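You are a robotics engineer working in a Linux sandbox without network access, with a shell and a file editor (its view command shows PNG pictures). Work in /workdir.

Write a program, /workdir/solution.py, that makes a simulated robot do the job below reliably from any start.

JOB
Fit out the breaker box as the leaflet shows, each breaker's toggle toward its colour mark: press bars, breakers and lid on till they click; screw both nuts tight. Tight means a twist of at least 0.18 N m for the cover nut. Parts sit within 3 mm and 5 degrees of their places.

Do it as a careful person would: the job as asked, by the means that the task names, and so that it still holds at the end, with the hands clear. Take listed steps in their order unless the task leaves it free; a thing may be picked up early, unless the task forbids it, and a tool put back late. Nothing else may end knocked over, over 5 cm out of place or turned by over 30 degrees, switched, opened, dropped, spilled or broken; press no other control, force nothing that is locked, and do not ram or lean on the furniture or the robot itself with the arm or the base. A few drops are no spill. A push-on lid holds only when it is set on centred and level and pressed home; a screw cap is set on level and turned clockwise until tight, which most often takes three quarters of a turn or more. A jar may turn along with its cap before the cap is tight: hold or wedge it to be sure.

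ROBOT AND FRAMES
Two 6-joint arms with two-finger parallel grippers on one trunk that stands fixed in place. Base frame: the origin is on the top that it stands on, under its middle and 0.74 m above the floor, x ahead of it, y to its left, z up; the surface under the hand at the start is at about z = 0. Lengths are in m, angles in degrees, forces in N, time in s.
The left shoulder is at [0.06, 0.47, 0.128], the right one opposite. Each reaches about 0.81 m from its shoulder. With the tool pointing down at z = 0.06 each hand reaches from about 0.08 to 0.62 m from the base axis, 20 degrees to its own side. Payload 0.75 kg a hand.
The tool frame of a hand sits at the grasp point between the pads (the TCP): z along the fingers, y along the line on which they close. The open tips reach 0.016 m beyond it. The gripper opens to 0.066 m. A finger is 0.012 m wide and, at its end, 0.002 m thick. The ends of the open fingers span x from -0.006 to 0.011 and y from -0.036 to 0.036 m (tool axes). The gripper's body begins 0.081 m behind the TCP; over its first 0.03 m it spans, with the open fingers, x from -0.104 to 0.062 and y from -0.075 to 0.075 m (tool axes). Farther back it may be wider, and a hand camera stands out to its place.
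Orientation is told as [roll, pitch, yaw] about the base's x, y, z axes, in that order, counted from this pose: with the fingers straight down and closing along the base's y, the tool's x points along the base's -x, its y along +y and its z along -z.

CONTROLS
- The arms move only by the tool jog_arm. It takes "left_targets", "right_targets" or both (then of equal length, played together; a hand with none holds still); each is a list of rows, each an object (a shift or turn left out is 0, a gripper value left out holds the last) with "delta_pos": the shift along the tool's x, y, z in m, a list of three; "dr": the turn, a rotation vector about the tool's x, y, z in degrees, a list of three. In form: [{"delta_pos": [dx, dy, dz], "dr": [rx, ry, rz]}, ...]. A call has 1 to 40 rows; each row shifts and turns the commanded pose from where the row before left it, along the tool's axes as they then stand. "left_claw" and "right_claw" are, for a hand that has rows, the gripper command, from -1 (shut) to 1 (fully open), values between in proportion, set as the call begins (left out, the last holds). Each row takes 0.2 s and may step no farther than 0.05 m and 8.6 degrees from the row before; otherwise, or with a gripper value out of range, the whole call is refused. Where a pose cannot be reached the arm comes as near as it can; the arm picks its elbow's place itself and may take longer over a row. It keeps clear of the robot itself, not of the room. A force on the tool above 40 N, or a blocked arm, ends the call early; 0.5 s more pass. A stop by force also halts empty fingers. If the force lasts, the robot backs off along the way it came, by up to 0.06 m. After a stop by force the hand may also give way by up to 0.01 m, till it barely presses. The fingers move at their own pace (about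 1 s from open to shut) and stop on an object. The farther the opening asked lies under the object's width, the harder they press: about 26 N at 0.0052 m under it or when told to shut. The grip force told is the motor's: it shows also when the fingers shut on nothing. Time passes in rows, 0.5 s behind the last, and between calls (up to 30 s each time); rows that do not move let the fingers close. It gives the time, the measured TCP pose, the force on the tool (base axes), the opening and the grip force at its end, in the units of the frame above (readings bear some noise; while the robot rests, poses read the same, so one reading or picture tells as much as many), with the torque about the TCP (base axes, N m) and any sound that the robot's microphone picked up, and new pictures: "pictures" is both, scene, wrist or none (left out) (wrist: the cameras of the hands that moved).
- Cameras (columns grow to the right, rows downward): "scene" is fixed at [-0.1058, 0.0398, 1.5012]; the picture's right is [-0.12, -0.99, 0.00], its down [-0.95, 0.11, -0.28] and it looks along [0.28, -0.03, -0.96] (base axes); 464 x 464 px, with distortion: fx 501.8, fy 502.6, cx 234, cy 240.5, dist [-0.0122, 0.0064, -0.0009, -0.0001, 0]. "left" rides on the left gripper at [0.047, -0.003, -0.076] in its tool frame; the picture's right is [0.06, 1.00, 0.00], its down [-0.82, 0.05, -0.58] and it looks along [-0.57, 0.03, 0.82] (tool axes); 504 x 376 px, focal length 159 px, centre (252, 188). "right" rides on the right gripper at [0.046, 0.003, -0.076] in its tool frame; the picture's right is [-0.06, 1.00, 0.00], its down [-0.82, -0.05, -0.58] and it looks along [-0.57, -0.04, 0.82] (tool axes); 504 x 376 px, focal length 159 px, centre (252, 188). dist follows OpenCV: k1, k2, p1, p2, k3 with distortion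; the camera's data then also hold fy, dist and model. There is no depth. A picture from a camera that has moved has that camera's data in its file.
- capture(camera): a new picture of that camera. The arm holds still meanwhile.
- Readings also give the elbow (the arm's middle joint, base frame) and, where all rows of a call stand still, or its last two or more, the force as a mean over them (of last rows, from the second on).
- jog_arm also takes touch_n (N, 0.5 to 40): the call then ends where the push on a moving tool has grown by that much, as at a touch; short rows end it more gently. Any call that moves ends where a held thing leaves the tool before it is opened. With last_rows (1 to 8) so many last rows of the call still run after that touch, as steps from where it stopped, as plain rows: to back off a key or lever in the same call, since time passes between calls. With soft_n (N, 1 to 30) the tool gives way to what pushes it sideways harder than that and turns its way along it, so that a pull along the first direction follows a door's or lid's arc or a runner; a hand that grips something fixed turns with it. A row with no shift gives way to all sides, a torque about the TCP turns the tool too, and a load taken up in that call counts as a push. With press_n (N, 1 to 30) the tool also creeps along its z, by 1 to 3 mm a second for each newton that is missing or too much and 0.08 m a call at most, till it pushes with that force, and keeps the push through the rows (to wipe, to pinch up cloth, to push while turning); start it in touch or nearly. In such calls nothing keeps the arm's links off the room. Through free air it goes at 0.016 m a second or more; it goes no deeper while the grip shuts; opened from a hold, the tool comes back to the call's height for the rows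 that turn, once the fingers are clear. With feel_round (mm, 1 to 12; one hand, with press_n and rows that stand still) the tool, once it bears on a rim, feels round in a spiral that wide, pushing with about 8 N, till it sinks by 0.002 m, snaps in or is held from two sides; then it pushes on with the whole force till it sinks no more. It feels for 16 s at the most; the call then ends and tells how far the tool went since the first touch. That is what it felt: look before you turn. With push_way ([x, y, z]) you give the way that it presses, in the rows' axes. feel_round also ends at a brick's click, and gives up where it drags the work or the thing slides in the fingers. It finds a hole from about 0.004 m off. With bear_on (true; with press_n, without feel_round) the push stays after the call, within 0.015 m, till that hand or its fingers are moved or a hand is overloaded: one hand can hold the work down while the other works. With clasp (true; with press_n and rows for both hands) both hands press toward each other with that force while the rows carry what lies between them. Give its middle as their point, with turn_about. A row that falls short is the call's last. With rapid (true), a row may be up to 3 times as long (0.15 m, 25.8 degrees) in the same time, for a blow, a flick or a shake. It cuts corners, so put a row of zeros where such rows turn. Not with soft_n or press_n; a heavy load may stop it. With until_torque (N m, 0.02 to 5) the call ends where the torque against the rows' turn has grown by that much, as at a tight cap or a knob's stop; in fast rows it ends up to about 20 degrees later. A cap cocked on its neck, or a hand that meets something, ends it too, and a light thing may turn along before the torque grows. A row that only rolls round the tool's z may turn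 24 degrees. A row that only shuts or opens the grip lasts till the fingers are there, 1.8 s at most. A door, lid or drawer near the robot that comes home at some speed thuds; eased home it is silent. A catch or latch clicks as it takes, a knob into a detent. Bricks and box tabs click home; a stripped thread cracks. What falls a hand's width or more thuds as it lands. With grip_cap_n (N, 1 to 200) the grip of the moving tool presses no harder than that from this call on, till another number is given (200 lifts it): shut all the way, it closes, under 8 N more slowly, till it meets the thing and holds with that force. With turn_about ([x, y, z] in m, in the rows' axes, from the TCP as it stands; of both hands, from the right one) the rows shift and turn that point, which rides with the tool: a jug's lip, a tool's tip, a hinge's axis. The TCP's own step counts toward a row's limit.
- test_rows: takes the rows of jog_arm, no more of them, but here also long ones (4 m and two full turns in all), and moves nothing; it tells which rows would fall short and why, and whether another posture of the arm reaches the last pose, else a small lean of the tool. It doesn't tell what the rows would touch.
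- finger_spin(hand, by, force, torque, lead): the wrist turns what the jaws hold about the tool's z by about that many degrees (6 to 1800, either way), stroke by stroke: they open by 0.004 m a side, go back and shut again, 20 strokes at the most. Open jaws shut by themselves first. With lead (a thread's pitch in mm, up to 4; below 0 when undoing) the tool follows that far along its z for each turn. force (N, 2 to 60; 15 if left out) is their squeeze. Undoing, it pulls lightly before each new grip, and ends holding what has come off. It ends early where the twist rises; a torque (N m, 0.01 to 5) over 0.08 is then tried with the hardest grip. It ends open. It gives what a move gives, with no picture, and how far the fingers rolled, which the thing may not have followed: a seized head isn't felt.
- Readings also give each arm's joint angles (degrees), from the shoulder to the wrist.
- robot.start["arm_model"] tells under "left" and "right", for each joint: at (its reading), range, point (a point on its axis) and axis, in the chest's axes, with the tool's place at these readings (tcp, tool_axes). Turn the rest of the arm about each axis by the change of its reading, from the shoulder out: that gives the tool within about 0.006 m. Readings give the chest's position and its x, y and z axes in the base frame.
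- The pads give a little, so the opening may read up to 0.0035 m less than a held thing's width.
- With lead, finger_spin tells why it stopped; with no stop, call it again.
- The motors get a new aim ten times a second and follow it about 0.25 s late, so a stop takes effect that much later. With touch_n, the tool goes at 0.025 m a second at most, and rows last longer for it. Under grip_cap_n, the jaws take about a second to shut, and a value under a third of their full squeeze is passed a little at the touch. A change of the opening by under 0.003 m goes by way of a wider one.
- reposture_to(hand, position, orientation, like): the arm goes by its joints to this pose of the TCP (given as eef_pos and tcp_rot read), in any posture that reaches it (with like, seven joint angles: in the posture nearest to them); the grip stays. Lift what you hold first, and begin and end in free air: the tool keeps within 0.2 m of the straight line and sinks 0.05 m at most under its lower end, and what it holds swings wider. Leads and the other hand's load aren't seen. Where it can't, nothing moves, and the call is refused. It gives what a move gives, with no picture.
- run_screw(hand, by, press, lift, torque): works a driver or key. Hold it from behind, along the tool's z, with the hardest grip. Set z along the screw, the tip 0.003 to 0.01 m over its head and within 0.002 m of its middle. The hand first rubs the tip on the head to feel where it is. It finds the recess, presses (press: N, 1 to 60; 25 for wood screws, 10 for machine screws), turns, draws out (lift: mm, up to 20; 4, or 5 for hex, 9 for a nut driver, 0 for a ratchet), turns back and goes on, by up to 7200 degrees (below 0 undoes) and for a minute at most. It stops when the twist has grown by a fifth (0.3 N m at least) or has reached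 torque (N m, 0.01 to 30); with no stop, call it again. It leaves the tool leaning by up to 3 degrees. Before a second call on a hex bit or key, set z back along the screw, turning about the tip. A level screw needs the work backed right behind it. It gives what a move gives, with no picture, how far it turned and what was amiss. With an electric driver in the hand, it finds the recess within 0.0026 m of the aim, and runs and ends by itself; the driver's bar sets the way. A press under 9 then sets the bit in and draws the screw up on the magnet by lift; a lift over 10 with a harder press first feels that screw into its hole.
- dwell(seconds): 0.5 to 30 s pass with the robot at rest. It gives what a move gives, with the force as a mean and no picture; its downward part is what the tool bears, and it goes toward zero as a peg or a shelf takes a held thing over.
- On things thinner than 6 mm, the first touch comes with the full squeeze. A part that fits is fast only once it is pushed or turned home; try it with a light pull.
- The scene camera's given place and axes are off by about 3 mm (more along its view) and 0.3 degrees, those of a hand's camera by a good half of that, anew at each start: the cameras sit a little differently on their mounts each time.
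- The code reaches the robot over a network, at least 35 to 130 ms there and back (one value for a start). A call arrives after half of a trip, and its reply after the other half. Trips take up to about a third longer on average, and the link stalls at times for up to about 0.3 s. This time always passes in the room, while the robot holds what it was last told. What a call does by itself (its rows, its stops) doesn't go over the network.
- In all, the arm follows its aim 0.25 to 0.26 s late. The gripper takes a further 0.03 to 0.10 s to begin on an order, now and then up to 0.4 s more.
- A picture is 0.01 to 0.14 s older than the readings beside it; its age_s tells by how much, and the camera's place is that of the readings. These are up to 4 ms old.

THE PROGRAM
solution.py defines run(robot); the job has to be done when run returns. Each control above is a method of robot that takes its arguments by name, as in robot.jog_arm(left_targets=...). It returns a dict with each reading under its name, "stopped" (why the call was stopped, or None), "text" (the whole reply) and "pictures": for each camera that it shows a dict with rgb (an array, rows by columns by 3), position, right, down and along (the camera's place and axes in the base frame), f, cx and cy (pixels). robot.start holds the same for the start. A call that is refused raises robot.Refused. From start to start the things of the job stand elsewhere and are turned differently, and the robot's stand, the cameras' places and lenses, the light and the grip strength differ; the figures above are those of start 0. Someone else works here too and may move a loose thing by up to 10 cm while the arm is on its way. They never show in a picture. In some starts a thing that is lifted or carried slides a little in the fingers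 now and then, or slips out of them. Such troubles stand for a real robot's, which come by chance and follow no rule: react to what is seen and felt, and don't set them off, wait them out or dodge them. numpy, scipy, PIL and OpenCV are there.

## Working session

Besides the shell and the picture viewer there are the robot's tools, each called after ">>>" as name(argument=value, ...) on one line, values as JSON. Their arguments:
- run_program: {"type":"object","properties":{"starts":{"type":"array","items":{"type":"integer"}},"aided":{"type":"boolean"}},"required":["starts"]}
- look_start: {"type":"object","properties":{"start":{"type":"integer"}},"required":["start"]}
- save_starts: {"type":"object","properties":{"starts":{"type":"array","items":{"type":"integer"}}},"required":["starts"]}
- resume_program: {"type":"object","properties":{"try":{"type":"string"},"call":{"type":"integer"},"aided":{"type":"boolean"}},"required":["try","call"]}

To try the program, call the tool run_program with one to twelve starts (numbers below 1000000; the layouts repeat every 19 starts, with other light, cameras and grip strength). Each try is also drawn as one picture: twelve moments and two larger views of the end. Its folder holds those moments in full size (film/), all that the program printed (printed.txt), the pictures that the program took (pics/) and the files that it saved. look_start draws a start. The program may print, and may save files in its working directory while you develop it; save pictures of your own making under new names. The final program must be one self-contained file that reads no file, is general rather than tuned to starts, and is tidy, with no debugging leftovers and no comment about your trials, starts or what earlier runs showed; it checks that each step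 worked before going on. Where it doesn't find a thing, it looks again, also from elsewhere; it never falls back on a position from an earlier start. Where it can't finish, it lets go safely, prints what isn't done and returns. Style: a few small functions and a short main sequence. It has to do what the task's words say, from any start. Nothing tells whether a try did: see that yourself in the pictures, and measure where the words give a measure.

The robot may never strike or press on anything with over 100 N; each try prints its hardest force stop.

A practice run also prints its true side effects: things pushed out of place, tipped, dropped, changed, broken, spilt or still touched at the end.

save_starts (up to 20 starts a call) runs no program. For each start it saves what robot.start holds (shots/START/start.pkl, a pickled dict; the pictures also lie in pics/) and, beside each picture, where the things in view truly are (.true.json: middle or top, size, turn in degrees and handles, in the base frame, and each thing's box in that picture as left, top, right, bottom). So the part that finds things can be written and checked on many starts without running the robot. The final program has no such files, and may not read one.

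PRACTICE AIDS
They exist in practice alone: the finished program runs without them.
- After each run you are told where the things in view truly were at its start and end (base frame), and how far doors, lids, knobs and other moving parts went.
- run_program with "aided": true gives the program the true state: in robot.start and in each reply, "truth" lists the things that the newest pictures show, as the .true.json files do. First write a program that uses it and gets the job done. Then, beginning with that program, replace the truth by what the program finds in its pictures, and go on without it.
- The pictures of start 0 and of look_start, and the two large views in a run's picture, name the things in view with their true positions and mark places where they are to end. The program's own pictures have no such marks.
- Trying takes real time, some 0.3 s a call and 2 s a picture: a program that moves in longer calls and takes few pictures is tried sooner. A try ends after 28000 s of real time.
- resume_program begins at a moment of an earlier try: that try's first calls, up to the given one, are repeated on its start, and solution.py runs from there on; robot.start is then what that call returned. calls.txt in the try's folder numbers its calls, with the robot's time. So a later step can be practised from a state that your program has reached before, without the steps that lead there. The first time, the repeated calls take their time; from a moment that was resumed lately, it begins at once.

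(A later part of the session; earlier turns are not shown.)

```bash
cd /workdir; cat src/c2_search.py src/e_arm.py
```

```text
# ---------------------------------------------------------------- searching the table for a shape

TABLE = np.array([[0.06, -0.76], [0.68, 0.76]])  # corners of the area that is searched


def clearness(view, points, hidden):
    """How well a picture shows these points: near, from above and not hidden."""
    uv, depth = view.project(points)
    way = view.pose[:3, 3] - points
    distance = np.linalg.norm(way, axis=-1)
    free = (1 - sample(hidden, uv)) * view.inside(uv, 2) * (depth > 0.02)
    return free * (way[..., 2] / distance) ** 6 * (view.focal[0] * MM / distance) ** 2


def silhouettes(view, bodies):
    """The pixels that the fingers or the bodies take up."""
    mask = np.zeros_like(view.hidden)
    for shape, T in bodies:
        for solid in shape.solids:
            uv, depth = view.project(place(T, np.linspace(solid.edges[:, 0], solid.edges[:, 1], 12).reshape(-1, 3)))
            if depth.max() > 0.02:
                cv2.fillConvexPoly(mask, cv2.convexHull(uv[depth > 0.005].clip(-9000, 9000).round().astype(np.int32)), 1)
    return np.maximum(view.hidden, cv2.dilate(mask, np.ones((3, 3))))


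def slopes(image):
    """An image's colour slopes along both axes, scaled to about one at every clear edge."""
    smooth = cv2.GaussianBlur(image[..., :3] @ CHANNELS, (0, 0), 0.8)
    both = np.dstack([cv2.Sobel(smooth, -1, 1, 0), cv2.Sobel(smooth, -1, 0, 1)]) / 8
    return both / np.sqrt(cv2.GaussianBlur((both ** 2).sum(2), (0, 0), 1) + 12)[..., None]


def rarity(view, mask):
    """How rare each pixel's colour is in the picture, from 0 to 1: small parts stand out by that."""
    logs = np.log(cv2.GaussianBlur(view.rgb, (0, 0), 1) + 15) @ CHANNELS * [3, 22, 22] + [-10, 20, 20]
    bins = logs.clip(0, 39).astype(int) @ [1600, 40, 1]
    counts = gaussian_filter(np.bincount(bins.ravel(), 1 - mask.ravel(), 40 ** 3).reshape(40, 40, 40), 0.8)
    return np.float32(1 / (1 + (counts.ravel()[bins] / 60) ** 2))


def layer(views, masks, cell, height):
    """The slopes and the rarity of what lies at this height, pieced together from the pictures; rows run along x."""
    grid = np.stack(np.meshgrid(*(np.arange(*ends, cell) for ends in TABLE.T), [height], indexing="ij"), -1)[:, :, 0]
    total, weights = 0, 3e-3
    for view, mask in zip(views, masks):
        weight = cv2.erode(clearness(view, grid, mask), np.ones((3, 3))).astype(np.float32)[..., None]
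        image = sample(np.dstack([cv2.GaussianBlur(view.rgb, (0, 0), 0.25 * cell / MM), rarity(view, mask)]), view.project(grid)[0])
        total, weights = total + weight * np.dstack([slopes(image), image[..., 3]]), weights + weight
    return total / weights


def portrait(shape, rest, half, cell):
    """The shape's colours and footprint from straight above, and the height of the top at or beside each cell."""
    size, eye = 2 * int(half / cell) + 1, 5.0
    view = View(dict(right=(0, 1, 0), down=(1, 0, 0), along=-UP, position=eye * UP, f=3 * eye / cell,
                     cx=1.5 * size, cy=1.5 * size, rgb=np.zeros((1, 1, 3))))
    colours, depth, owner = cast(view, [(shape, rest)], np.dstack(np.meshgrid(*[np.arange(3.0 * size)] * 2)))
    colours[owner < 0] = np.mean([MAT, MAT, MAT, WOOD], 0)
    heights = cv2.dilate(np.where(owner < 0, 0, eye - depth), np.ones((11, 11)))[1::3, 1::3]
    image = np.dstack([colours, owner == 0])
    return cv2.resize(image, (size, size), interpolation=cv2.INTER_AREA), np.round(heights / 0.012) * 0.012


def likely_poses(views, masks, shape, rest, yaws, count):
    """Where, outside the masks, the shape best matches the pictures, lying as rest says."""
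    radius = np.linalg.norm(place(rest, shape.edges)[..., :2], axis=-1).max()
    cell = np.clip(radius / 16, 2 * MM, 3 * MM) if radius < 0.1 else 5 * MM
    colours, heights = portrait(shape, rest, radius + 4 * cell, cell)
    edges = np.linalg.norm(slopes(colours), axis=2)
    layers = {h: layer(views, masks, cell, h) for h in np.unique(heights) if edges[heights == h].sum() > 0.2 * edges.sum()}
    best, best_yaw, middle = -1, 0, [len(colours) // 2] * 2
    for yaw in np.arange(0, yaws, 130 * cell / radius):
        turning = cv2.getRotationMatrix2D(middle, yaw, 1)
        turned = cv2.warpAffine(colours, turning, heights.shape, borderMode=cv2.BORDER_REPLICATE)
        level = cv2.warpAffine(heights, turning, heights.shape, flags=cv2.INTER_NEAREST)
        outline, footprint = slopes(turned), turned[..., 3] * (radius < 0.04) / turned[..., 3].sum()
        pattern = np.dstack([outline / (outline ** 2)[np.isin(level, list(layers))].sum(), 0.5 * footprint])
        match = sum(cv2.matchTemplate(image[..., k], pattern[..., k] * (level == h)[..., None], cv2.TM_CCORR)
                    for h, image in layers.items() for k in (slice(3), slice(3, 7)))
        best, best_yaw = np.maximum(best, match), np.where(match > best, yaw, best_yaw)
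    peaks = np.argwhere((best == cv2.dilate(best, np.ones((9, 9)))) & (best > 0.15))
    peaks = peaks[np.argsort(-best[tuple(peaks.T)])[:count]]
    return [shift(*TABLE[0] + cell * (peak + middle)) @ turn(z=best_yaw[tuple(peak)]) @ rest for peak in peaks]


def hue_error(view, shape, T, others):
    """How far the picture's hues on the body are from the body's own."""
    uv = view.project(place(T, shape.edges.reshape(-1, 3)))[0]
    uv = np.dstack(np.meshgrid(*np.linspace(uv.min(0), uv.max(0), 50).T))
    colours, _, owner = cast(view, [(shape, T)] + others, uv)
    own = (owner == 0) & view.inside(uv) & (sample(view.hidden, uv) == 0)
    return np.linalg.norm(unit(sample(view.rgb, uv)[own] + 20) - unit(colours[own] + 20), axis=1).mean() if own.any() else 1.0


# ---------------------------------------------------------------- an arm that learns its own errors

# What is learnt: joint offsets, joint slack, sag of shoulder and elbow, camera mount, place of the base.
OFFSETS, SLACK, SAG, MOUNT, BASE = slice(0, 6), slice(6, 12), slice(12, 14), slice(14, 20), slice(20, 23)
DOUBT = np.r_[np.radians([2, 1.5, 2, 3, 3, 3, .05, .06, .12, .1, .12, .15, .5, .5]),
              [1.3 * MM] * 3, np.radians([.25] * 3), 7 * MM, 7 * MM, 1 * MM]
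SLIDING = np.r_[np.radians(0.03), np.zeros(19), MM, MM, 0.3 * MM]  # how the errors change as the box slides by 1 mm
FINGER = MM * np.array([(11, 0, 14), (0.5, 0, 14), (11, 2.5, 14), (0.5, 2.5, 14), (-21, 7, -62), (-21, 24, -62),
                        (20, 5, -42), (20, 22, -42)])
KNUCKLE = MM * np.array([(x, y, z) for x, z in ((21, -42), (28, -47), (29, -62), (20, -80), (-16, -80), (-16, -62))
                         for y in (7, 25)])
FULL_GAP = 0.066
GIVE = np.radians([0.1, 0.2, 0.1, 0.6, 0.6, 0.6])  # how far each joint yields to 1 N m


class Mishap(Exception):
    """Something did not go as it should."""


class Arm:
    """Poses are true tool poses in the frame in which the box is known."""

    def __init__(self, robot, name, sounds):
        start = robot.start
        self.robot, self.name, self.sounds = robot, name, sounds
        self.load, self.hold, self.width = None, None, 0.0  # the thing held, its pose in the tool's frame, its width
        self.shoulder = np.add(start["arm_model"][name]["point"][1], start["chest position"])
        self.side = np.sign(self.shoulder[1])
        self.errors, self.doubt = np.zeros(len(DOUBT)), np.diag(DOUBT ** 2)
        self.play = np.zeros(6)  # how far each joint's command lies beyond its reading in free air
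        self.strain = np.zeros(6)  # and how much farther while the tool pushes
        self.mount = shift(46.5 * MM, -2.9 * MM * self.side, -75.4 * MM) @ turn(-35.1, 0, 90 - 3.45 * self.side)
        self.read(start)

    def read(self, reply):
        self.reply, self.gap = reply, reply[self.name + "_finger_gap"]
        self.sounds.append(reply.get("heard") or "")
        read = shift(*reply[self.name + "_eef_pos"]) @ turn(*reply[self.name + "_tcp_rot"]) @ DOWN
        self.q = joints_for(self.shoulder, read)

    # -- calibration

    @staticmethod
    def joint_errors(q, errors):
        levers = np.array([0.6 * np.sin(q[1] + 0.2) + 0.4 * np.cos(q[1] + q[2]), np.cos(q[1] + q[2])]) - 0.8
        return errors[OFFSETS] + errors[SLACK] + np.r_[0, errors[SAG] * levers, 0, 0, 0]

    def tool(self, errors=None):
        errors = self.errors if errors is None else errors
        return chain(self.shoulder + errors[BASE], self.q + self.joint_errors(self.q, errors))[-1]

    def camera(self, errors=None):
        errors = self.errors if errors is None else errors
        return self.tool(errors) @ nudged(self.mount, errors[MOUNT])

    def joints(self, T):
        """The readings at which the tool truly is at T."""
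        q = joints_for(self.shoulder + self.errors[BASE], T)
        return q - self.joint_errors(q - self.errors[OFFSETS], self.errors)

    def look(self):
        reply = self.robot.capture(camera=self.name)
        self.sounds.append(reply.get("heard") or "")
        return self.aim(View(reply["pictures"][self.name]))

    def aim(self, view):
        """Give a picture the camera's pose and blank out the fingers."""
        view.pose, view.hidden = self.camera(), np.zeros_like(view.hidden)
        for side, piece in itertools.product((-1, 1), (FINGER, KNUCKLE)):
            uv, _ = view.project(place(self.tool(), (piece + [0, self.gap / 2, 0]) * [1, side, 1]))
            cv2.fillConvexPoly(view.hidden, cv2.convexHull(uv.clip(-3000, 3000).round().astype(np.int32)), 1)
        view.hidden = cv2.dilate(view.hidden, np.ones((7, 7)))
        return view

    def sight_rates(self, origin):
        """How a fixed frame seems to move, in this camera's picture, for each error of the arm."""
        camera = self.camera()
        return np.array([step_between(origin, camera @ inv(self.camera(self.errors + d)) @ origin)
                         for d in np.eye(len(DOUBT)) * 1e-5]).T / 1e-5

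    def learn(self, rates, step, cov):
        """Kalman update from the posterior (step, cov) of a fit whose prior came from these rates."""
        prior = rates @ self.doubt @ rates.T
        gain = self.doubt @ rates.T @ np.linalg.inv(prior)
        self.errors = self.errors + gain @ step
        self.doubt = self.doubt - gain @ (prior - cov) @ gain.T

    def forget_slack(self, moved):
        kept = np.ones(len(DOUBT))
        kept[SLACK] = np.exp(-np.degrees(np.abs(moved).max()) / 25)
        self.errors = self.errors * kept
        self.doubt = self.doubt * np.outer(kept, kept) + np.diag((1 - kept ** 2) * DOUBT ** 2)

    # -- motion

    def play_limits(self, q):
        """The play at which each joint starts to move backward, and forward, against its friction."""
        radius = np.hypot(*chain(np.zeros(3), q)[4][:2, 3])
        return (np.radians([-0.15, 0.35 - 4.9 * radius, -0.5, -0.15, -0.3, -0.2]),
                np.radians([0.15, 0.15, 0.5, 0.15, 0.25, 0.2]))

    def jog(self, commands, touching=False, gap=None, **options):
        """Send commanded poses as rows and keep track of the play; only a touching move may be stopped."""
        before, rows = self.q, [inv(A) @ B for A, B in zip([self.command()] + commands, commands)]
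        if gap is not None:
            options[self.name + "_claw"] = float(np.clip(2 * gap / FULL_GAP - 1, -1, 1))
        options[self.name + "_targets"] = [
            {"delta_pos": D[:3, 3].round(7).tolist(),
             "dr": Rotation.from_matrix(D[:3, :3]).as_rotvec(degrees=True).round(5).tolist()} for D in rows]
        self.read(self.robot.jog_arm(**options))
        stopped, beyond = self.reply["stopped"], joints_for(self.shoulder, commands[-1]) - self.q
        self.play = np.clip(beyond, *self.play_limits(self.q)) * (not stopped)
        self.strain = (beyond - self.play) * (touching and not stopped)
        self.forget_slack(self.q - before)
        if self.load and not self.holds():
            raise Mishap(f"the {self.load.kind.name} is no longer held as it was")
        if stopped and not touching:
            raise Mishap(stopped)
        return stopped

    def command(self):
        return chain(self.shoulder, self.q + self.play + self.strain)[-1]

    def commands_along(self, poses, pushes):
        """Commanded poses that take the tool through these poses while it pushes down with these forces."""
        q, play, commands = self.q, self.play, []
        for T, push in zip(poses, pushes):
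            goal = self.joints(T)
            backward, forward = self.play_limits(goal)
            share = np.clip(np.abs(goal - q) / np.radians(0.1), 0, 1)
            q, play = goal, play + share * (np.where(goal > q, forward, backward) - play)
            commands.append(chain(self.shoulder, q + play - push * GIVE * jacobian(self.shoulder, q)[2])[-1])
        return commands

    def follow(self, poses, rest=0, pushes=0.0, **options):
        commands = []
        for command in self.commands_along(poses, np.ones(len(poses)) * pushes):
            commands += line(commands[-1] if commands else self.command(), command, 0.048, 8.4)
        commands += commands[-1:] * rest
        while len(commands) > 40:
            self.jog(commands[:36], **options)
            commands = line(self.command(), commands[36], 0.048, 8.4) + commands[37:]
        return self.jog(commands, **options)

    def move(self, T, step=0.03, **options):
        return self.follow(line(self.tool(), T, step, 7), **options)

    def settle(self, T, within=0.5 * MM, tries=6, tilt=0.6):
        """Creep up on T until the readings say that the tool is there, or a little below."""
        tolerance = np.r_[within, within, 2 * MM, np.radians([tilt] * 3)]
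        for _ in range(tries):
            short = T[2, 3] - self.tool()[2, 3]
            aim = raised(T, -short) if 0 < short < 4 * MM else T
            error = step_between(self.tool(), aim) / tolerance
            if np.abs(error).max() < 1:
                return True
            rates = jacobian(self.shoulder, self.q) / tolerance[:, None]
            steps = np.linalg.solve(rates.T @ rates + np.eye(6) / np.radians(0.3) ** 2, rates.T @ error)
            self.follow([nudged(self.tool(), rates @ steps * tolerance)] if np.abs(error).max() < 3 else [aim])
        return False

    def relax(self):
        """Stop pushing, without leaving the place."""
        self.jog(line(self.command(), chain(self.shoulder, self.q + self.play / 2)[-1], 0.02, 4))

    def roll(self, angle, step, **options):
        """Turn the wrist alone; positive is clockwise from above."""
        turns = np.linspace(0, angle, int(abs(angle) / step) + 2)[1:]
        return self.jog([self.command() @ turn(z=a) for a in turns], **options)

    def grip(self, gap):
        self.jog([self.command()] * 3, touching=True, gap=gap)

    def holds(self):
        return min(-5 * MM, -0.15 * self.width) < self.gap + MM - self.width < 3.5 * MM and self.gap > 2 * MM

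    def carrying(self, T):
        """The tool's pose at which the thing held is at T."""
        return T @ inv(self.hold)

    def crossing(self, A, B):
        """A way from A to B round the shoulder, on which the wrist rolls the way that its range allows."""
        ends = []
        for P in (A, B):
            (x, y, z), q = P[:3, 3] - self.shoulder, np.degrees(self.joints(P))
            lean = unit(np.cross(-UP, P[:3, 2])) * np.arccos(np.clip(-P[2, 2], -1, 1))
            yaw = heading(nudged(P, np.r_[0, 0, 0, -lean]) @ inv(DOWN))
            ends.append(np.r_[np.hypot(x, y), np.arctan2(y, x), z, lean, yaw + 360 * np.round((q[0] - q[5] - yaw) / 360)])
        change = ends[1] - ends[0]
        length = np.linalg.norm(change[:3] * [1, (ends[0][0] + ends[1][0]) / 2, 1])
        count = int(max(length / 0.03, np.hypot(np.degrees(np.linalg.norm(change[3:6])), change[6]) / 7)) + 1
        return [nudged(turn(z=yaw) @ DOWN, np.r_[self.shoulder + [r * np.cos(a), r * np.sin(a), z], lean])
                for r, a, z, *lean, yaw in np.linspace(*ends, count + 1)]

    def stretch(self, T):
        return np.linalg.norm(T[:3, 3] - HAND * T[:3, 2] - self.shoulder)

    def within_reach(self, T, limit=0.59):
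        """T, leant away from the shoulder as far as it takes to reach it."""
        axis = unit(np.cross(T[:3, 2], T[:3, 3] - self.shoulder))
        for _ in range(45):
            if self.stretch(T) <= limit:
                break
            T = nudged(T, np.r_[0, 0, 0, np.radians(1) * axis])
        return T


def line(A, B, step, angle):
    """Poses from A (left out) to B, no farther apart than step and angle."""
    distance, turned = apart(A, B)
    count = int(max(distance / step, turned / angle)) + 1
    return [nudged(A, step_between(A, B) * (k + 1) / count) for k in range(count)]
```

```bash
cd /workdir; cat src/g_bench.py
```

```text
# ---------------------------------------------------------------- what is known of the table, and looking about

HERE = np.eye(4)
HEADROOM = Shape(block(900, 900, (0, 82), WOOD))  # as high as any loose part, wherever it may have been put
COARSE_TO_FINE = ((28, 3.0), (12, 2.0), (5, 1.0), (2, 1.0))
FINE = COARSE_TO_FINE[2:]


def parking_pose(arm):
    return shift(0.29, 0.44 * arm.side, 0.17) @ DOWN


def best_fit(view, shape, guesses, prior, others=()):
    return max((Fit(view, [(shape, HERE)], T, prior, others) for T in guesses), key=lambda fit: fit.score)


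def resting(shape, T):
    """T shifted so that the body lies on the origin."""
    corners = place(T, shape.edges.reshape(-1, 3))
    x, y, _ = (corners.min(0) + corners.max(0)) / 2
    return shift(-x, -y, -min(corners[:, 2].min(), 0)) @ T


def period(kind, rest):
    """The yaw after which a part that lies as rest says looks the same again."""
    return kind.turns[1] if rest is HERE and len(kind.turns) > 1 else 360


def either_way(kind, T):
    """The poses that are easily mistaken for each other."""
    if kind in (*BARS, NUT) and abs(T[2, 2]) < 0.5:
        middle = shift(z=kind.shape.high[2] / 2)
        return [T, nudged(T @ middle, np.r_[0, 0, 0, np.pi * UP]) @ inv(middle)]
    if kind in BARS:
        return [T @ shift(y=k * SCREW_PITCH * MM) for k in (0, -1, 1)]
    return [T, T @ turn(z=180)] if len(kind.turns) == 1 else [T]


def identify(views, masks, kind, guess, others):
    """Check a guess in the pictures that show it best; gives a merit and the pose."""
    points = place(guess, kind.points[::3])[None]
    ranks = np.argsort([-clearness(view, points, mask).mean() for view, mask in zip(views, masks)])
    views, prior = [views[k] for k in ranks[:4]], spread((4, 4, 3), 5)
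    fits = [best_fit(view, kind.shape, either_way(kind, guess), prior, others) for view in views[:2]]
    best = max(fits, key=lambda fit: fit.score)
    if best.score < 0.15:
        return 0.0, guess
    fits += [best_fit(view, kind.shape, [best.pose], spread(2, 2), others) for view in views[2:]]
    scores = np.array([fit.score for fit in fits])
    hues = {alike: np.average([hue_error(view, alike.shape, fit.pose, others) for view, fit in zip(views, fits)], weights=scores)
            for alike in next((group for group in LOOK_ALIKES if kind in group), [kind])}
    return (np.sort(scores)[1:].mean() - hues[kind]) * (hues[kind] == min(hues.values())), best.pose


class Bench:
    def __init__(self, robot):
        self.robot, self.sounds, self.things, self.fixed = robot, [], [], []
        self.arms = [Arm(robot, name, self.sounds) for name in ("left", "right")]
        self.box, self.busy, self.surveys, self.miscount = None, None, 0, 0

    def bodies(self, without=None):
        for arm in self.arms:
            if arm.load:
                arm.load.pose = arm.tool() @ arm.hold
        return self.fixed + [(thing.kind.shape, thing.pose) for thing in self.things if thing is not without]

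    def obstacles(self, without=None):
        return self.bodies(without) + [(TABLE_TOP, HERE)]

    def loose(self, kind):
        return [thing for thing in self.things if thing.kind is kind and not thing.step]

    def missing(self, kind):
        return sum(step.kind is kind for step in STEPS) - sum(thing.kind is kind for thing in self.things)

    def clicks(self, since):
        """The sounds of latches since then: a snap as one takes, a pop as one lets go."""
        return re.findall("snap|pop", " ".join(self.sounds[since:]))

    def open_latches(self):
        """How many of the parts that have been put in are not held by their latches."""
        fitted = sum(bool(thing.step and thing.kind.button) for thing in self.things)
        return fitted - self.clicks(0).count("snap") + self.clicks(0).count("pop") - self.miscount

    # -- getting about

    def route(self, arm, T):
        """Up, across at the least height that leaves room, and down to T."""
        points = hand_points(arm.gap, FULL_GAP)
        if arm.load:
            points = np.r_[points, place(arm.hold, arm.load.kind.points)]
        here, obstacles, most = arm.tool(), self.bodies(arm.load) + [(HEADROOM, HERE)], -np.inf
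        for height in np.arange(0.12, 0.27, 0.012):
            way = arm.crossing(*(raised(P, max(0.0, height - P[2, 3])) for P in (here, T)))
            room = min(clearance(arm_points(arm, arm.within_reach(P), points), obstacles) for P in way)
            if room > most + MM:
                most, across = room, way
            if most > 0.018:
                break
        poses = line(here, across[0], 0.025, 7) + across + line(across[-1], T, 0.025, 7)
        return [arm.within_reach(P) for P in poses[:-1]] + [T]

    def go(self, arm, T, gap=None):
        """Take one arm to T, once the other one is out of the way."""
        if self.busy is not arm:
            self.park()
        self.busy = arm
        arm.follow(self.route(arm, T), gap=gap)

    def park(self):
        if self.busy:
            self.go(self.busy, parking_pose(self.busy))
        self.busy = None

    # -- finding the box and the parts

    def find_box(self):
        for reach in (0.0, 0.05):
            for arm in self.arms:
                arm.move(shift(reach, 0, 0.03) @ parking_pose(arm), gap=FULL_GAP)
            view = View(self.robot.capture(camera="scene")["pictures"]["scene"])
            guesses = [T @ turn(z=yaw) for T in likely_poses([view], [view.hidden], BOX, shift(z=BOARD_TOP), 360, 3) for yaw in (0, 180)]
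            box = best_fit(view, BOX, guesses, spread((6, 6, 0.1), (0.01, 0.01, 2)))
            if box.score > 0.25:
                break
        else:
            raise Mishap("the box is not to be seen")
        self.box, floor = box.pose, raised(box.pose, -BOARD_TOP)
        guesses = [floor @ shift(0.263, y) for y in np.arange(-0.14, 0.15, 0.02)]
        leaflet = best_fit(view, LEAFLET, guesses, spread((8, 12, 0.1), (0.01, 0.01, 2)))
        self.fixed = [(BOX, self.box), (BOARD, self.box), (BRACKETS, self.box), (HOLDER, self.box @ shift(0.195)),
                      (LEAFLET, leaflet.pose), (WALLS, shift(*floor[:2, 3])), (STAND, HERE),
                      *((ARM_BASE, shift(*arm.shoulder[:2])) for arm in self.arms)]

    def sight_box(self, arm, view):
        """Correct the arm's errors by where its picture shows the box and what is fitted in it."""
        marks = [(BOX, self.box)] + [(thing.kind.shape, thing.pose) for thing in self.things if thing.step]
        others = [body for body in self.bodies() if not any(body[1] is T and body[0] is shape for shape, T in marks)]
        origin = shift(*arm.tool()[:3, 3])
        rates, marks = arm.sight_rates(origin), [(shape, inv(origin) @ T) for shape, T in marks]
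        for slid, enough in ((0.4, 0.3), (8.0, 0.4)):
            doubt = arm.doubt + np.diag(slid * SLIDING) ** 2
            prior = rates @ doubt @ rates.T
            vague = np.trace(prior[:3, :3]) > (5 * MM) ** 2 or np.trace(prior[3:, 3:]) > np.radians(1.2) ** 2
            fit = Fit(view, marks, origin, prior, others, COARSE_TO_FINE if vague else FINE)
            if fit.score > enough:
                arm.doubt = doubt
                arm.learn(rates, step_between(origin, fit.pose), fit.cov)
                arm.aim(view)
                return True
        return False

    def calibrate(self, arm):
        """Look at the box from several sides, and so learn the arm's errors."""
        seen = 0
        for yaw, pitch, roll in ((0, 0, 10), (90, 20, 0), (-80, -25, 0), (0, 25, 20), (45, 0, 0), (-40, 10, 10), (0, 0, 0)):
            T = turn(z=-yaw * arm.side) @ turn(x=-roll * arm.side) @ turn(y=-pitch) @ DOWN @ shift(-0.025, 0, -0.11)
            self.go(arm, arm.within_reach(raised(self.box, 0.01) @ T))
            seen += self.sight_box(arm, arm.look())
            if seen == 4:
                return
        raise Mishap(f"the {arm.name} hand's camera does not find the box")

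    def survey(self, near):
        """Pictures of the whole table, or of the part near a point; each survey looks from other places."""
        views, (farther, inward) = [], np.array([(0, 0), (0.04, 0.055), (0.08, 0.025)][self.surveys % 3])
        self.surveys += 1
        for arm in sorted(self.arms, key=lambda arm: arm is not self.busy):
            for row, y in enumerate(self.box[1, 3] + arm.side * (np.arange(0.015, 0.57, 0.11) - inward)):
                for x in (0.24 + farther, 0.47 - farther / 2)[::(-1) ** row]:
                    if near is None or (np.hypot(x - near[0], y - near[1]) < 0.24 and arm.side * (near[1] - self.box[1, 3]) > -0.1):
                        self.go(arm, arm.within_reach(shift(x, y, 0.15) @ turn(z=-90 * arm.side) @ DOWN), FULL_GAP)
                        views.append(arm.look())
        return views

    def accept(self, views, kind, guesses):
        """Add the best of the guesses that the pictures bear out, as many as are missing."""
        others, masks = self.bodies(), self.masks(views)
        for merit, T in sorted((identify(views, masks, kind, T, others) for T in guesses), key=lambda found: -found[0]):
            middle = place(T, (kind.shape.low + kind.shape.high)[None] / 2)
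            is_new = clearance(middle, [(thing.kind.shape, thing.pose) for thing in self.things]) > 3 * MM
            if merit > (0.12 if kind in BARS else 0.27) and self.missing(kind) and is_new:
                sunk = clearance(place(T, kind.points), [(BOARD, self.box), (TABLE_TOP, HERE)], 0.0)
                self.things.append(Thing(kind, raised(T, -sunk)))

    def masks(self, views):
        return [silhouettes(view, [body for body in self.bodies() if body[0] not in (BOARD, HOLDER)]) for view in views]

    def search(self, views):
        """Add what is missing and can be made out; gives the most likely places of what still is not."""
        hunches = []
        for kind, rest in [(kind, HERE) for kind in KINDS] + [(kind, kind.fallen) for kind in KINDS]:
            if self.missing(kind) and rest is not None:
                lying = raised(resting(kind.shape, rest), 0.7 * BOARD_TOP)
                guesses = likely_poses(views, self.masks(views), kind.shape, lying, period(kind, rest), self.missing(kind) + 7)
                self.accept(views, kind, guesses)
                hunches += [(kind, T) for T in guesses[:self.missing(kind) + 1]]
        return [T for kind, T in hunches if self.missing(kind)]

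    def close_ups(self, T):
        """Pictures of a place from two sides, as far as there is room for that."""
        ways = [(arm, arm.within_reach(shift(*T[:2, 3], 0.135) @ turn(z=yaw) @ DOWN @ shift(0.04)))
                for arm in self.arms for yaw in range(0, 360, 45)]
        costs = [stance_cost(arm, P, hand_points(FULL_GAP), self.obstacles(), 0.0) + (arm is not self.busy) for arm, P in ways]
        for k in np.argsort(costs)[:2]:
            if costs[k] < 4:
                self.go(*ways[k], FULL_GAP)
                yield ways[k][0].look()

    def take_stock(self, near=None):
        """Find the loose parts anew, at first only those near a point; look on while any is missing."""
        views = []
        for _ in range(2 if near is None else 3):
            views += self.survey(near)
            for thing in list(self.things):
                if not thing.step and (near is None or np.linalg.norm(thing.pose[:2, 3] - near[:2]) < 0.1):
                    self.things.remove(thing)
                    self.accept(views, thing.kind, [thing.pose])
            for hunch in self.search(views)[:5]:
                views += self.close_ups(hunch)
            self.search(views)
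            if not any(map(self.missing, KINDS)):
                return
            near = None

    def free_spots(self, thing, rest):
        """Poses, at a few roomy places on the board, in which the thing can be set down lying as rest says."""
        kind, others = thing.kind, [body for body in self.bodies(thing) if body[0] is not BOARD]
        grid = [self.box @ shift(x, y) for x in np.arange(-0.08, 0.19, 0.02) for y in np.arange(-0.4, 0.41, 0.02)]
        room = [clearance(place(T, np.outer([0.005, 0.02, 0.06], UP)), others, 0.06) - 0.04 * apart(T, self.box)[0] for T in grid]
        places = []
        for k in np.argsort(room)[::-1]:
            if len(places) < 7 and all(apart(grid[k], T)[0] > 0.09 for T in places):
                places.append(grid[k])
        for T, yaw in itertools.product(places, range(0, period(kind, rest), 30)):
            spot = T @ turn(z=yaw) @ resting(kind.shape, rest)
            on_board = place(inv(self.box) @ spot, kind.points)[:, :2]
            if (on_board > BOARD.low[:2]).all() and (on_board < BOARD.high[:2]).all() \
                    and clearance(place(spot, kind.points), others) > 0.012:
                yield spot
```

```bash
cd /workdir; cat src/h_job.py
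```

```text
# ---------------------------------------------------------------- choosing how to move a part

Move = collections.namedtuple("Move", "cost thing arm grip start end final")


def stances(bench, thing, T, holds, taking):
    """For each arm and grip, the cost at which they take or leave the thing at T, and its pose as turned for that."""
    bodies, rise = bench.obstacles(thing), 0.035 if taking else thing.kind.shape.high[2] + 0.012
    poses, costs = [T @ turn(z=yaw) for yaw in thing.kind.turns], {}
    for arm, grip in holds:
        cost = [stance_cost(arm, P @ grip.tool, grip.taking if taking else grip.leaving, bodies, rise) for P in poses]
        if min(cost) < np.inf:
            costs[arm, grip] = min(cost) + grip.cost / 2, poses[np.argmin(cost)]
    return costs


def easiest(thing, starts, ends, final):
    moves = [Move(starts[hold][0] + ends[hold][0], thing, *hold, starts[hold][1], ends[hold][1], final)
             for hold in starts if hold in ends]
    return min(moves, key=lambda move: move.cost, default=Move(np.inf, thing, *[None] * 5))


def by_way_of(bench, thing, rest, holds, ends):
    """Like ends, but for leaving the thing at a free spot from which it is taken on to one of those ends."""
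    costs = {}
    for spot in bench.free_spots(thing, rest):
        there = stances(bench, thing, spot, holds, True)
        onward = 1.5 + easiest(thing, there, ends, False).cost
        costs.update({hold: (cost + onward, T) for hold, (cost, T) in there.items() if cost + onward < costs.get(hold, [np.inf])[0]})
    return costs


def plan(bench, kind, goal):
    """The easiest move that takes a part to its goal, or else to a free spot from which the rest is easier."""
    if not bench.loose(kind):
        raise Mishap(f"no {kind.name} is to be seen")
    holds = list(itertools.product(bench.arms, kind.grips))
    ends = stances(bench, bench.loose(kind)[0], goal, holds, False)
    starts = {thing: stances(bench, thing, thing.pose, holds, True) for thing in bench.loose(kind)}
    moves = [easiest(thing, starts[thing], ends, True) for thing in starts if thing.pose[2, 2] > 0.8]
    if not any(move.cost < 4 + ends[move.arm, move.grip][0] < 9 for move in moves if move.arm):
        thing = max(starts, key=lambda thing: len(starts[thing]))
        rests = [HERE]
        if thing.pose[2, 2] <= 0.8 and kind.fallen is not None:
            rests.append(max(either_way(kind, kind.fallen), key=lambda T: T[2, :3] @ thing.pose[2, :3]))
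        for rest in rests:
            ends = by_way_of(bench, thing, rest, dict.fromkeys([*starts[thing], *ends] if len(rests) == 1 else holds), ends)
            moves.append(easiest(thing, starts[thing], ends, False))
    best = min(moves, key=lambda move: move.cost)
    if best.cost == np.inf:
        raise Mishap(f"there is no way to take the {kind.name} to its place")
    return best


# ---------------------------------------------------------------- taking a part and letting it go

SEATED = 2.4 * MM  # a thing that is no higher over its aim has got there


def rise(arm, *heights):
    arm.follow([arm.within_reach(raised(arm.tool(), height * MM), 0.597) for height in heights])


def refit(bench, view, thing, prior):
    """Find a thing where it is expected; it is taken to lie flat unless the picture clearly says otherwise."""
    shape, others = thing.kind.shape, bench.bodies(thing)
    fit = best_fit(view, shape, [thing.pose], prior, others)
    if fit.pose[2, 2] > 0.995:
        level = shift(*fit.pose[:3, 3]) @ turn(z=heading(fit.pose))
        flat = Fit(view, [(shape, HERE)], level, spread(1.5, (0.4, 0.4, 2)), others, FINE)
        fit = flat if flat.score > fit.score - 0.04 else fit
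    if fit.score > 0.2 and hue_error(view, shape, fit.pose, others) < 0.25:
        thing.pose = fit.pose
        return fit.score
    return 0.0


def inspect(bench, arm, thing):
    """Look closely at a thing and its neighbours before reaching in between them."""
    view = arm.look()
    score = refit(bench, view, thing, spread(4, 4))
    if not score:
        raise Mishap(f"the {thing.kind.name} is not where it was")
    for T in either_way(thing.kind, thing.pose)[1:]:
        if best_fit(view, thing.kind.shape, [T], spread(1, 1), bench.bodies(thing)).score > score + 0.02:
            thing.pose = T
            return False
    for other in bench.things:
        if other is not thing and not other.step and apart(other.pose, thing.pose)[0] < 0.07:
            refit(bench, view, other, spread(3, 3))
    return True


def check_hold(bench, arm, view, doubt):
    """See how the thing lies in the hand; it can slide between the pads, but hardly across them."""
    others, axes = bench.bodies(arm.load), np.kron(np.eye(2), arm.tool()[:3, :3])
    prior = axes @ spread((doubt, 0.6, doubt), (0.6, 1.5 * doubt, 0.6)) @ axes.T
    return Fit(view, [(arm.load.kind.shape, HERE)], arm.load.pose, prior, others, FINE if doubt < 4 else COARSE_TO_FINE)


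def pick_up(bench, move):
    """Take the thing; False if a close look shows that the move has to be planned anew."""
    arm, thing, grip = move.arm, move.thing, move.grip
    thing.pose, others = move.start, bench.obstacles(thing)
    overs = [arm.within_reach(raised(thing.pose @ grip.tool, height)) for height in (0.05, 0.07, 0.09)]
    bench.go(arm, max(overs, key=lambda T: clearance(place(T, grip.taking), others, 0.012)), grip.opening)
    if not inspect(bench, arm, thing):
        return False
    if clearance(place(thing.pose @ grip.tool, grip.taking), [body for body in bench.bodies(thing) if body[0] is not BOARD]) < 0:
        return False
    for height in (arm.tool()[2, 3] - (thing.pose @ grip.tool)[2, 3], 0.022):
        over = arm.within_reach(raised(thing.pose @ grip.tool, height), 0.597)
        arm.move(over, 0.012)
    arm.settle(over, 1.2 * MM, 2)
    if not refit(bench, arm.look(), thing, spread(1.5, 1.5)):
        raise Mishap(f"the {thing.kind.name} is not where it was")
    T = thing.pose @ grip.tool
    arm.follow(line(arm.tool(), raised(T, 0.015), 0.004, 3) + line(raised(T, 0.015), raised(T, 0.004), 0.006, 3))
    arm.move(T, 0.003)
    arm.grip(0)
    aside = step_between(inv(grip.tool), inv(arm.tool()) @ thing.pose) * [1, 0, 1, 0, 1, 0]
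    thing.home = thing.pose
    arm.load, arm.hold, arm.width = thing, nudged(inv(grip.tool), aside), grip.width
    rise(arm, 0, 3, 7, 11, 16, 25, 37, 50)
    fit = check_hold(bench, arm, arm.look(), 1.5)
    if fit.score > 0.2:
        arm.hold = inv(arm.tool()) @ fit.pose
    return True


def let_go(arm, gap):
    thing, arm.load = arm.load, None
    thing.pose = arm.tool() @ arm.hold
    arm.grip(gap)
    rise(arm, 3, 8, 15, 25, 40)


def sink(bench, arm, aim, latches=False):
    """Lower the thing in short stages till it clicks or comes to a stand; gives its height over the aim."""
    def height():
        return (arm.tool() @ arm.hold)[2, 3] - aim[2, 3]

    def snapped():
        return latches and "snap" in bench.clicks(since)

    since = len(bench.sounds)
    while True:
        lower = max(height() - 7 * MM, -MM)
        T = arm.carrying(raised(aim, lower))
        arm.follow(line(arm.tool(), T, 0.0015, 3), 1, touching=True)
        if height() > lower + 3 * MM and not snapped():
            arm.follow([T] * 2, 1, pushes=[3, 4], touching=True)
        for pushes in ([5, 9, 12], [15, 18]):
            if latches and height() < SEATED and not snapped():
                arm.follow([T] * len(pushes), 1, pushes=pushes, touching=True)
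        if snapped() and height() < 12 * MM:
            return 0.0
        if height() < SEATED or height() > lower + 3 * MM:
            return max(height(), SEATED * latches)


def set_down(bench, arm, spot):
    bench.go(arm, arm.carrying(raised(spot, 0.035)))
    arm.move(arm.carrying(raised(spot, 0.013)), 0.008)
    sink(bench, arm, raised(spot, -2 * MM))
    arm.relax()
    let_go(arm, arm.width + 0.01)


# ---------------------------------------------------------------- putting a part in and making it fast

# Where to feel for an opening, one try after the other: x and y in mm, yaw in degrees.
PECKS = [(0, 0, 0), (0, 0, 0), (0.9, 0, 0), (-0.9, 0, 0), (0, 0.9, 0), (0, -0.9, 0), (0.5, 0.5, 0.4), (-0.5, -0.5, -0.4),
         (1.4, -1, 0), (-1.4, 1, 0), (1.4, 1, -0.3), (-1.4, -1, 0.3), (0, -1.8, 0), (0, 1.8, 0)]


def take_aim(bench, arm):
    """Sight the box, and see whether the thing has slid in the fingers."""
    view = arm.look()
    bench.sight_box(arm, view)
    same, near, far = (check_hold(bench, arm, view, doubt) for doubt in (0.05, 3.0, 8.0))
    slid = far if far.score > near.score + 0.05 else near
    if slid.score > max(0.25, same.score + 0.05):
        arm.hold = inv(arm.tool()) @ slid.pose


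def feel_in(bench, arm, step, goal):
    """Set the thing into its place; where it is held up, lift it a little and try beside."""
    height = step.rim
    for count, (x, y, yaw) in enumerate(PECKS):
        aim = shift(x * MM, y * MM + step.aside) @ goal @ turn(z=yaw)
        over = arm.carrying(raised(aim, height + 0.0035))
        arm.move(over, 0.004)
        arm.settle(over, tries=4)
        height = sink(bench, arm, aim, step.kind.button is not None)
        if height < SEATED or (height < step.rim / 2 and count > 1 and not step.lane):
            return
        arm.relax()
        arm.move(arm.carrying(raised(aim, height + 0.007)), 0.004)
        if count % 3 == 0:
            take_aim(bench, arm)
        height = min(height, step.rim)
    raise Mishap(f"the {step.kind.name} does not go in")


def insert(bench, arm, step, goal):
    """Put the thing in; one that clicks is let go under pressure, so that the fingers do not pry it out again."""
    thing, lane = arm.load, shift(y=step.lane) @ goal
    over = raised(lane, step.kind.shape.high[2] + 0.012)
    bench.go(arm, arm.carrying(over))
    take_aim(bench, arm)
    arm.settle(arm.carrying(raised(over, -0.004)), MM, 3)
    arm.move(arm.carrying(raised(lane, step.rim + 0.009)), 0.007)
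    take_aim(bench, arm)
    feel_in(bench, arm, step, goal)
    if not step.kind.button:
        arm.relax()
    thing.step = step
    try:
        let_go(arm, arm.width + 5 * MM)
    finally:
        thing.pose = goal


def put_in(bench, step):
    """Fetch a part, by way of a free spot if need be, and put it in."""
    goal = bench.box @ step.seat
    for _ in range(5):
        move = plan(bench, step.kind, goal)
        if move.final and move.thing.kind is COVER:  # it will hide the box, so the arm learns that place beforehand
            bench.go(move.arm, raised(move.end @ move.grip.tool, 0.05), FULL_GAP)
            bench.sight_box(move.arm, move.arm.look())
        if pick_up(bench, move):
            if move.final:
                return insert(bench, move.arm, step, move.end)
            set_down(bench, move.arm, move.end)
    raise Mishap(f"the {step.kind.name} cannot be taken as it has to be")


def look_at_seat(bench, arm, thing, play=0.0, within=3 * MM):
    """The pose at which a thing is seen in its place, or up to play below; one that is elsewhere counts as loose."""
    step, thing.step, seat = thing.step, None, raised(thing.pose, -play / 2)
    for _ in range(3):
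        view = arm.look()
        if thing.kind is not COVER:
            bench.sight_box(arm, view)
        fit = best_fit(view, thing.kind.shape, [seat], spread((2, 2, 2 + play / 4 / MM), 1.5), bench.bodies(thing))
        error = np.abs(step_between(seat, fit.pose))
        if fit.score > 0.2 and (error < np.r_[within, within, 2.5 * MM + play / 2, np.radians([5] * 3)]).all():
            thing.step = step
            return fit.pose
        bench.go(arm, arm.within_reach(raised(arm.tool(), 0.01) @ turn(z=-40 * np.sign(arm.q[5])) @ shift(-0.01)))
    thing.pose = fit.pose
    raise Mishap(f"the {thing.kind.name} does not sit in its place")


def press(bench, thing, push):
    """Press a part down with the shut fingertips, and harder by push if it does not click; gives the clicks."""
    point, bodies = place(thing.pose, MM * np.array(thing.kind.button)), bench.obstacles(thing)
    ways = [(arm, shift(*point) @ turn(z=yaw) @ turn(y=-lean) @ DOWN @ shift(*-CORNERS[int(lean < 0)]))
            for arm in bench.arms for yaw in (-90, 90) for lean in range(-45, 50, 5) if abs(lean) >= 10]
    costs = [stance_cost(arm, T, hand_points(0), bodies, 0.03) + 2 * (arm is not bench.busy) + apart(T, arm.tool())[1] / 180
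             for arm, T in ways]
    if min(costs) == np.inf:
        return []
    arm, T = ways[np.argmin(costs)]
    bench.go(arm, raised(T, 0.028), FULL_GAP / 2)
    bench.sight_box(arm, arm.look())
    arm.move(raised(T, 0.018), 0.004, gap=0)
    arm.settle(raised(T, 0.014), 0.8 * MM, 3)
    since = len(bench.sounds)
    arm.follow(line(arm.tool(), raised(T, 0.003), 0.004, 3) + [T], touching=True)
    if push and "snap" not in bench.clicks(since):
        arm.follow([T] * 4, 1, pushes=np.linspace(push / 2, push, 4), touching=True)
    arm.relax()
    rise(arm, 2, 6, 14, 28)
    return bench.clicks(since)


def make_fast(bench, thing):
    """Press the part and those beside it, the nearest first and lightly at first, while a latch is open."""
    row = [other for other in bench.things if other.step and other.step.lane and thing.kind not in (*BARS, LID)] or [thing]
    row.sort(key=lambda other: apart(other.pose, thing.pose)[0])
    if row[0] is thing and bench.clicks(0)[-1:] == ["snap"]:
        row.append(row.pop(0))
    for push, suspect in itertools.product((0, 10) if row[0].step.lane else (14, 20, 25), row):
        for _ in range(4):
            if bench.open_latches() <= 0:
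                return
            if press(bench, suspect, push)[-1:] != ["pop"]:
                break
    if bench.open_latches() > 0:
        if thing.kind.button:
            bench.go(bench.busy, bench.busy.within_reach(raised(thing.pose, thing.kind.shape.high[2] + 0.05) @ DOWN), FULL_GAP)
            look_at_seat(bench, bench.busy, thing, within=1.4 * MM)
        print(f"A latch near the {thing.kind.name} has not been heard to take again.")
        bench.miscount += bench.open_latches()


STROKE, NUT_GAP = 310, 0.04


def twist(arm, T, angle, step, torque):
    """One clockwise stroke on a nut from T on, and back with the fingers open; True if the nut withstood the torque."""
    arm.settle(T, 1.2 * MM, 2, 1.5)
    for _ in range(3):
        if arm.tool()[2, 3] > T[2, 3] + 1.5 * MM:
            arm.move(T, 0.003)
    arm.grip(0)
    stopped = abs(arm.gap - 0.023) < 0.003 and arm.roll(angle, step, touching=True, until_torque=torque)
    if abs(arm.gap - 0.023) >= 0.003:
        raise Mishap("the fingers have no hold on the nut")
    arm.grip(NUT_GAP)
    arm.roll(-STROKE / 2 - np.degrees(arm.q[5]), 23)
    return bool(stopped) and "torque" in stopped


def screw_down(bench, nut):
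    """Turn a nut till it withstands a twist well above the one asked for; False if a latch lets go before that."""
    arm = min(bench.arms, key=lambda arm: arm.stretch(nut.pose))
    T = shift(*nut.pose[:3, 3] + (25 * MM - NUT_RUN) * UP) @ DOWN
    T = T @ turn(z=-STROKE / 2 - np.degrees(arm.joints(T)[5]))
    bench.go(arm, raised(T, 0.03), FULL_GAP)
    T = shift(*look_at_seat(bench, arm, nut, NUT_RUN)[:2, 3] - nut.pose[:2, 3]) @ T
    bench.go(arm, raised(T, 0.022), NUT_GAP)
    arm.settle(raised(T, 0.017), 0.7 * MM, 3)
    arm.move(T, 0.005)
    for _ in range(16):
        tight = twist(arm, T @ shift(-MM), STROKE, 23, 0.15) and twist(arm, T @ shift(-3 * MM), 60, 4, 0.27)
        if tight or bench.open_latches() > 0:
            break
    else:
        raise Mishap("the nut does not get tight")
    arm.move(raised(T, 0.03), 0.008)
    arm.grip(FULL_GAP)
    if tight and look_at_seat(bench, arm, nut, NUT_RUN)[2, 3] > nut.pose[2, 3] - NUT_RUN / 2:
        raise Mishap("the nut is stuck above the cover")
    return tight


def fit_part(bench, step):
    """Put a part in, unless it is in already, and make it fast."""
    if not any(thing.step is step for thing in bench.things):
        put_in(bench, step)
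    thing = next(thing for thing in bench.things if thing.step is step)
    if step.kind is NUT:
        while not screw_down(bench, thing):
            make_fast(bench, thing)
        thing.pose = raised(bench.box @ step.seat, -NUT_RUN)
    elif not step.kind.button:
        bench.busy.grip(FULL_GAP)
        look_at_seat(bench, bench.busy, thing)
    make_fast(bench, thing)


# ---------------------------------------------------------------- the job

def get_clear(bench):
    """Put down what is still held and take the hand away; gives the point where it was."""
    arm = bench.busy or bench.arms[0]
    point, thing = arm.tool()[:3, 3], arm.load
    if thing and arm.holds():
        set_down(bench, arm, thing.home)
    else:
        arm.load = None
        arm.grip(arm.gap + 0.006)
        rise(arm, 3, 8, 15, 25, 40, 60)
    return point


def do_step(bench, step):
    for attempt in range(6):
        try:
            if attempt:
                bench.take_stock(get_clear(bench))
            return fit_part(bench, step)
        except Mishap as mishap:
            print(f"Mishap: {mishap}.")
    raise Mishap(f"the {step.kind.name} could not be fitted")


def run(robot):
    bench, steps = Bench(robot), list(STEPS)
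    try:
        bench.find_box()
        for arm in bench.arms:
            bench.calibrate(arm)
        bench.take_stock()
        while steps:
            do_step(bench, steps[0])
            steps.pop(0)
    except (Mishap, robot.Refused) as mishap:
        print(f"Stopped: {mishap}. Not done: {', '.join(step.kind.name for step in steps)}.")
        with contextlib.suppress(Mishap, robot.Refused):
            get_clear(bench)
    with contextlib.suppress(Mishap, robot.Refused):
        bench.park()
```

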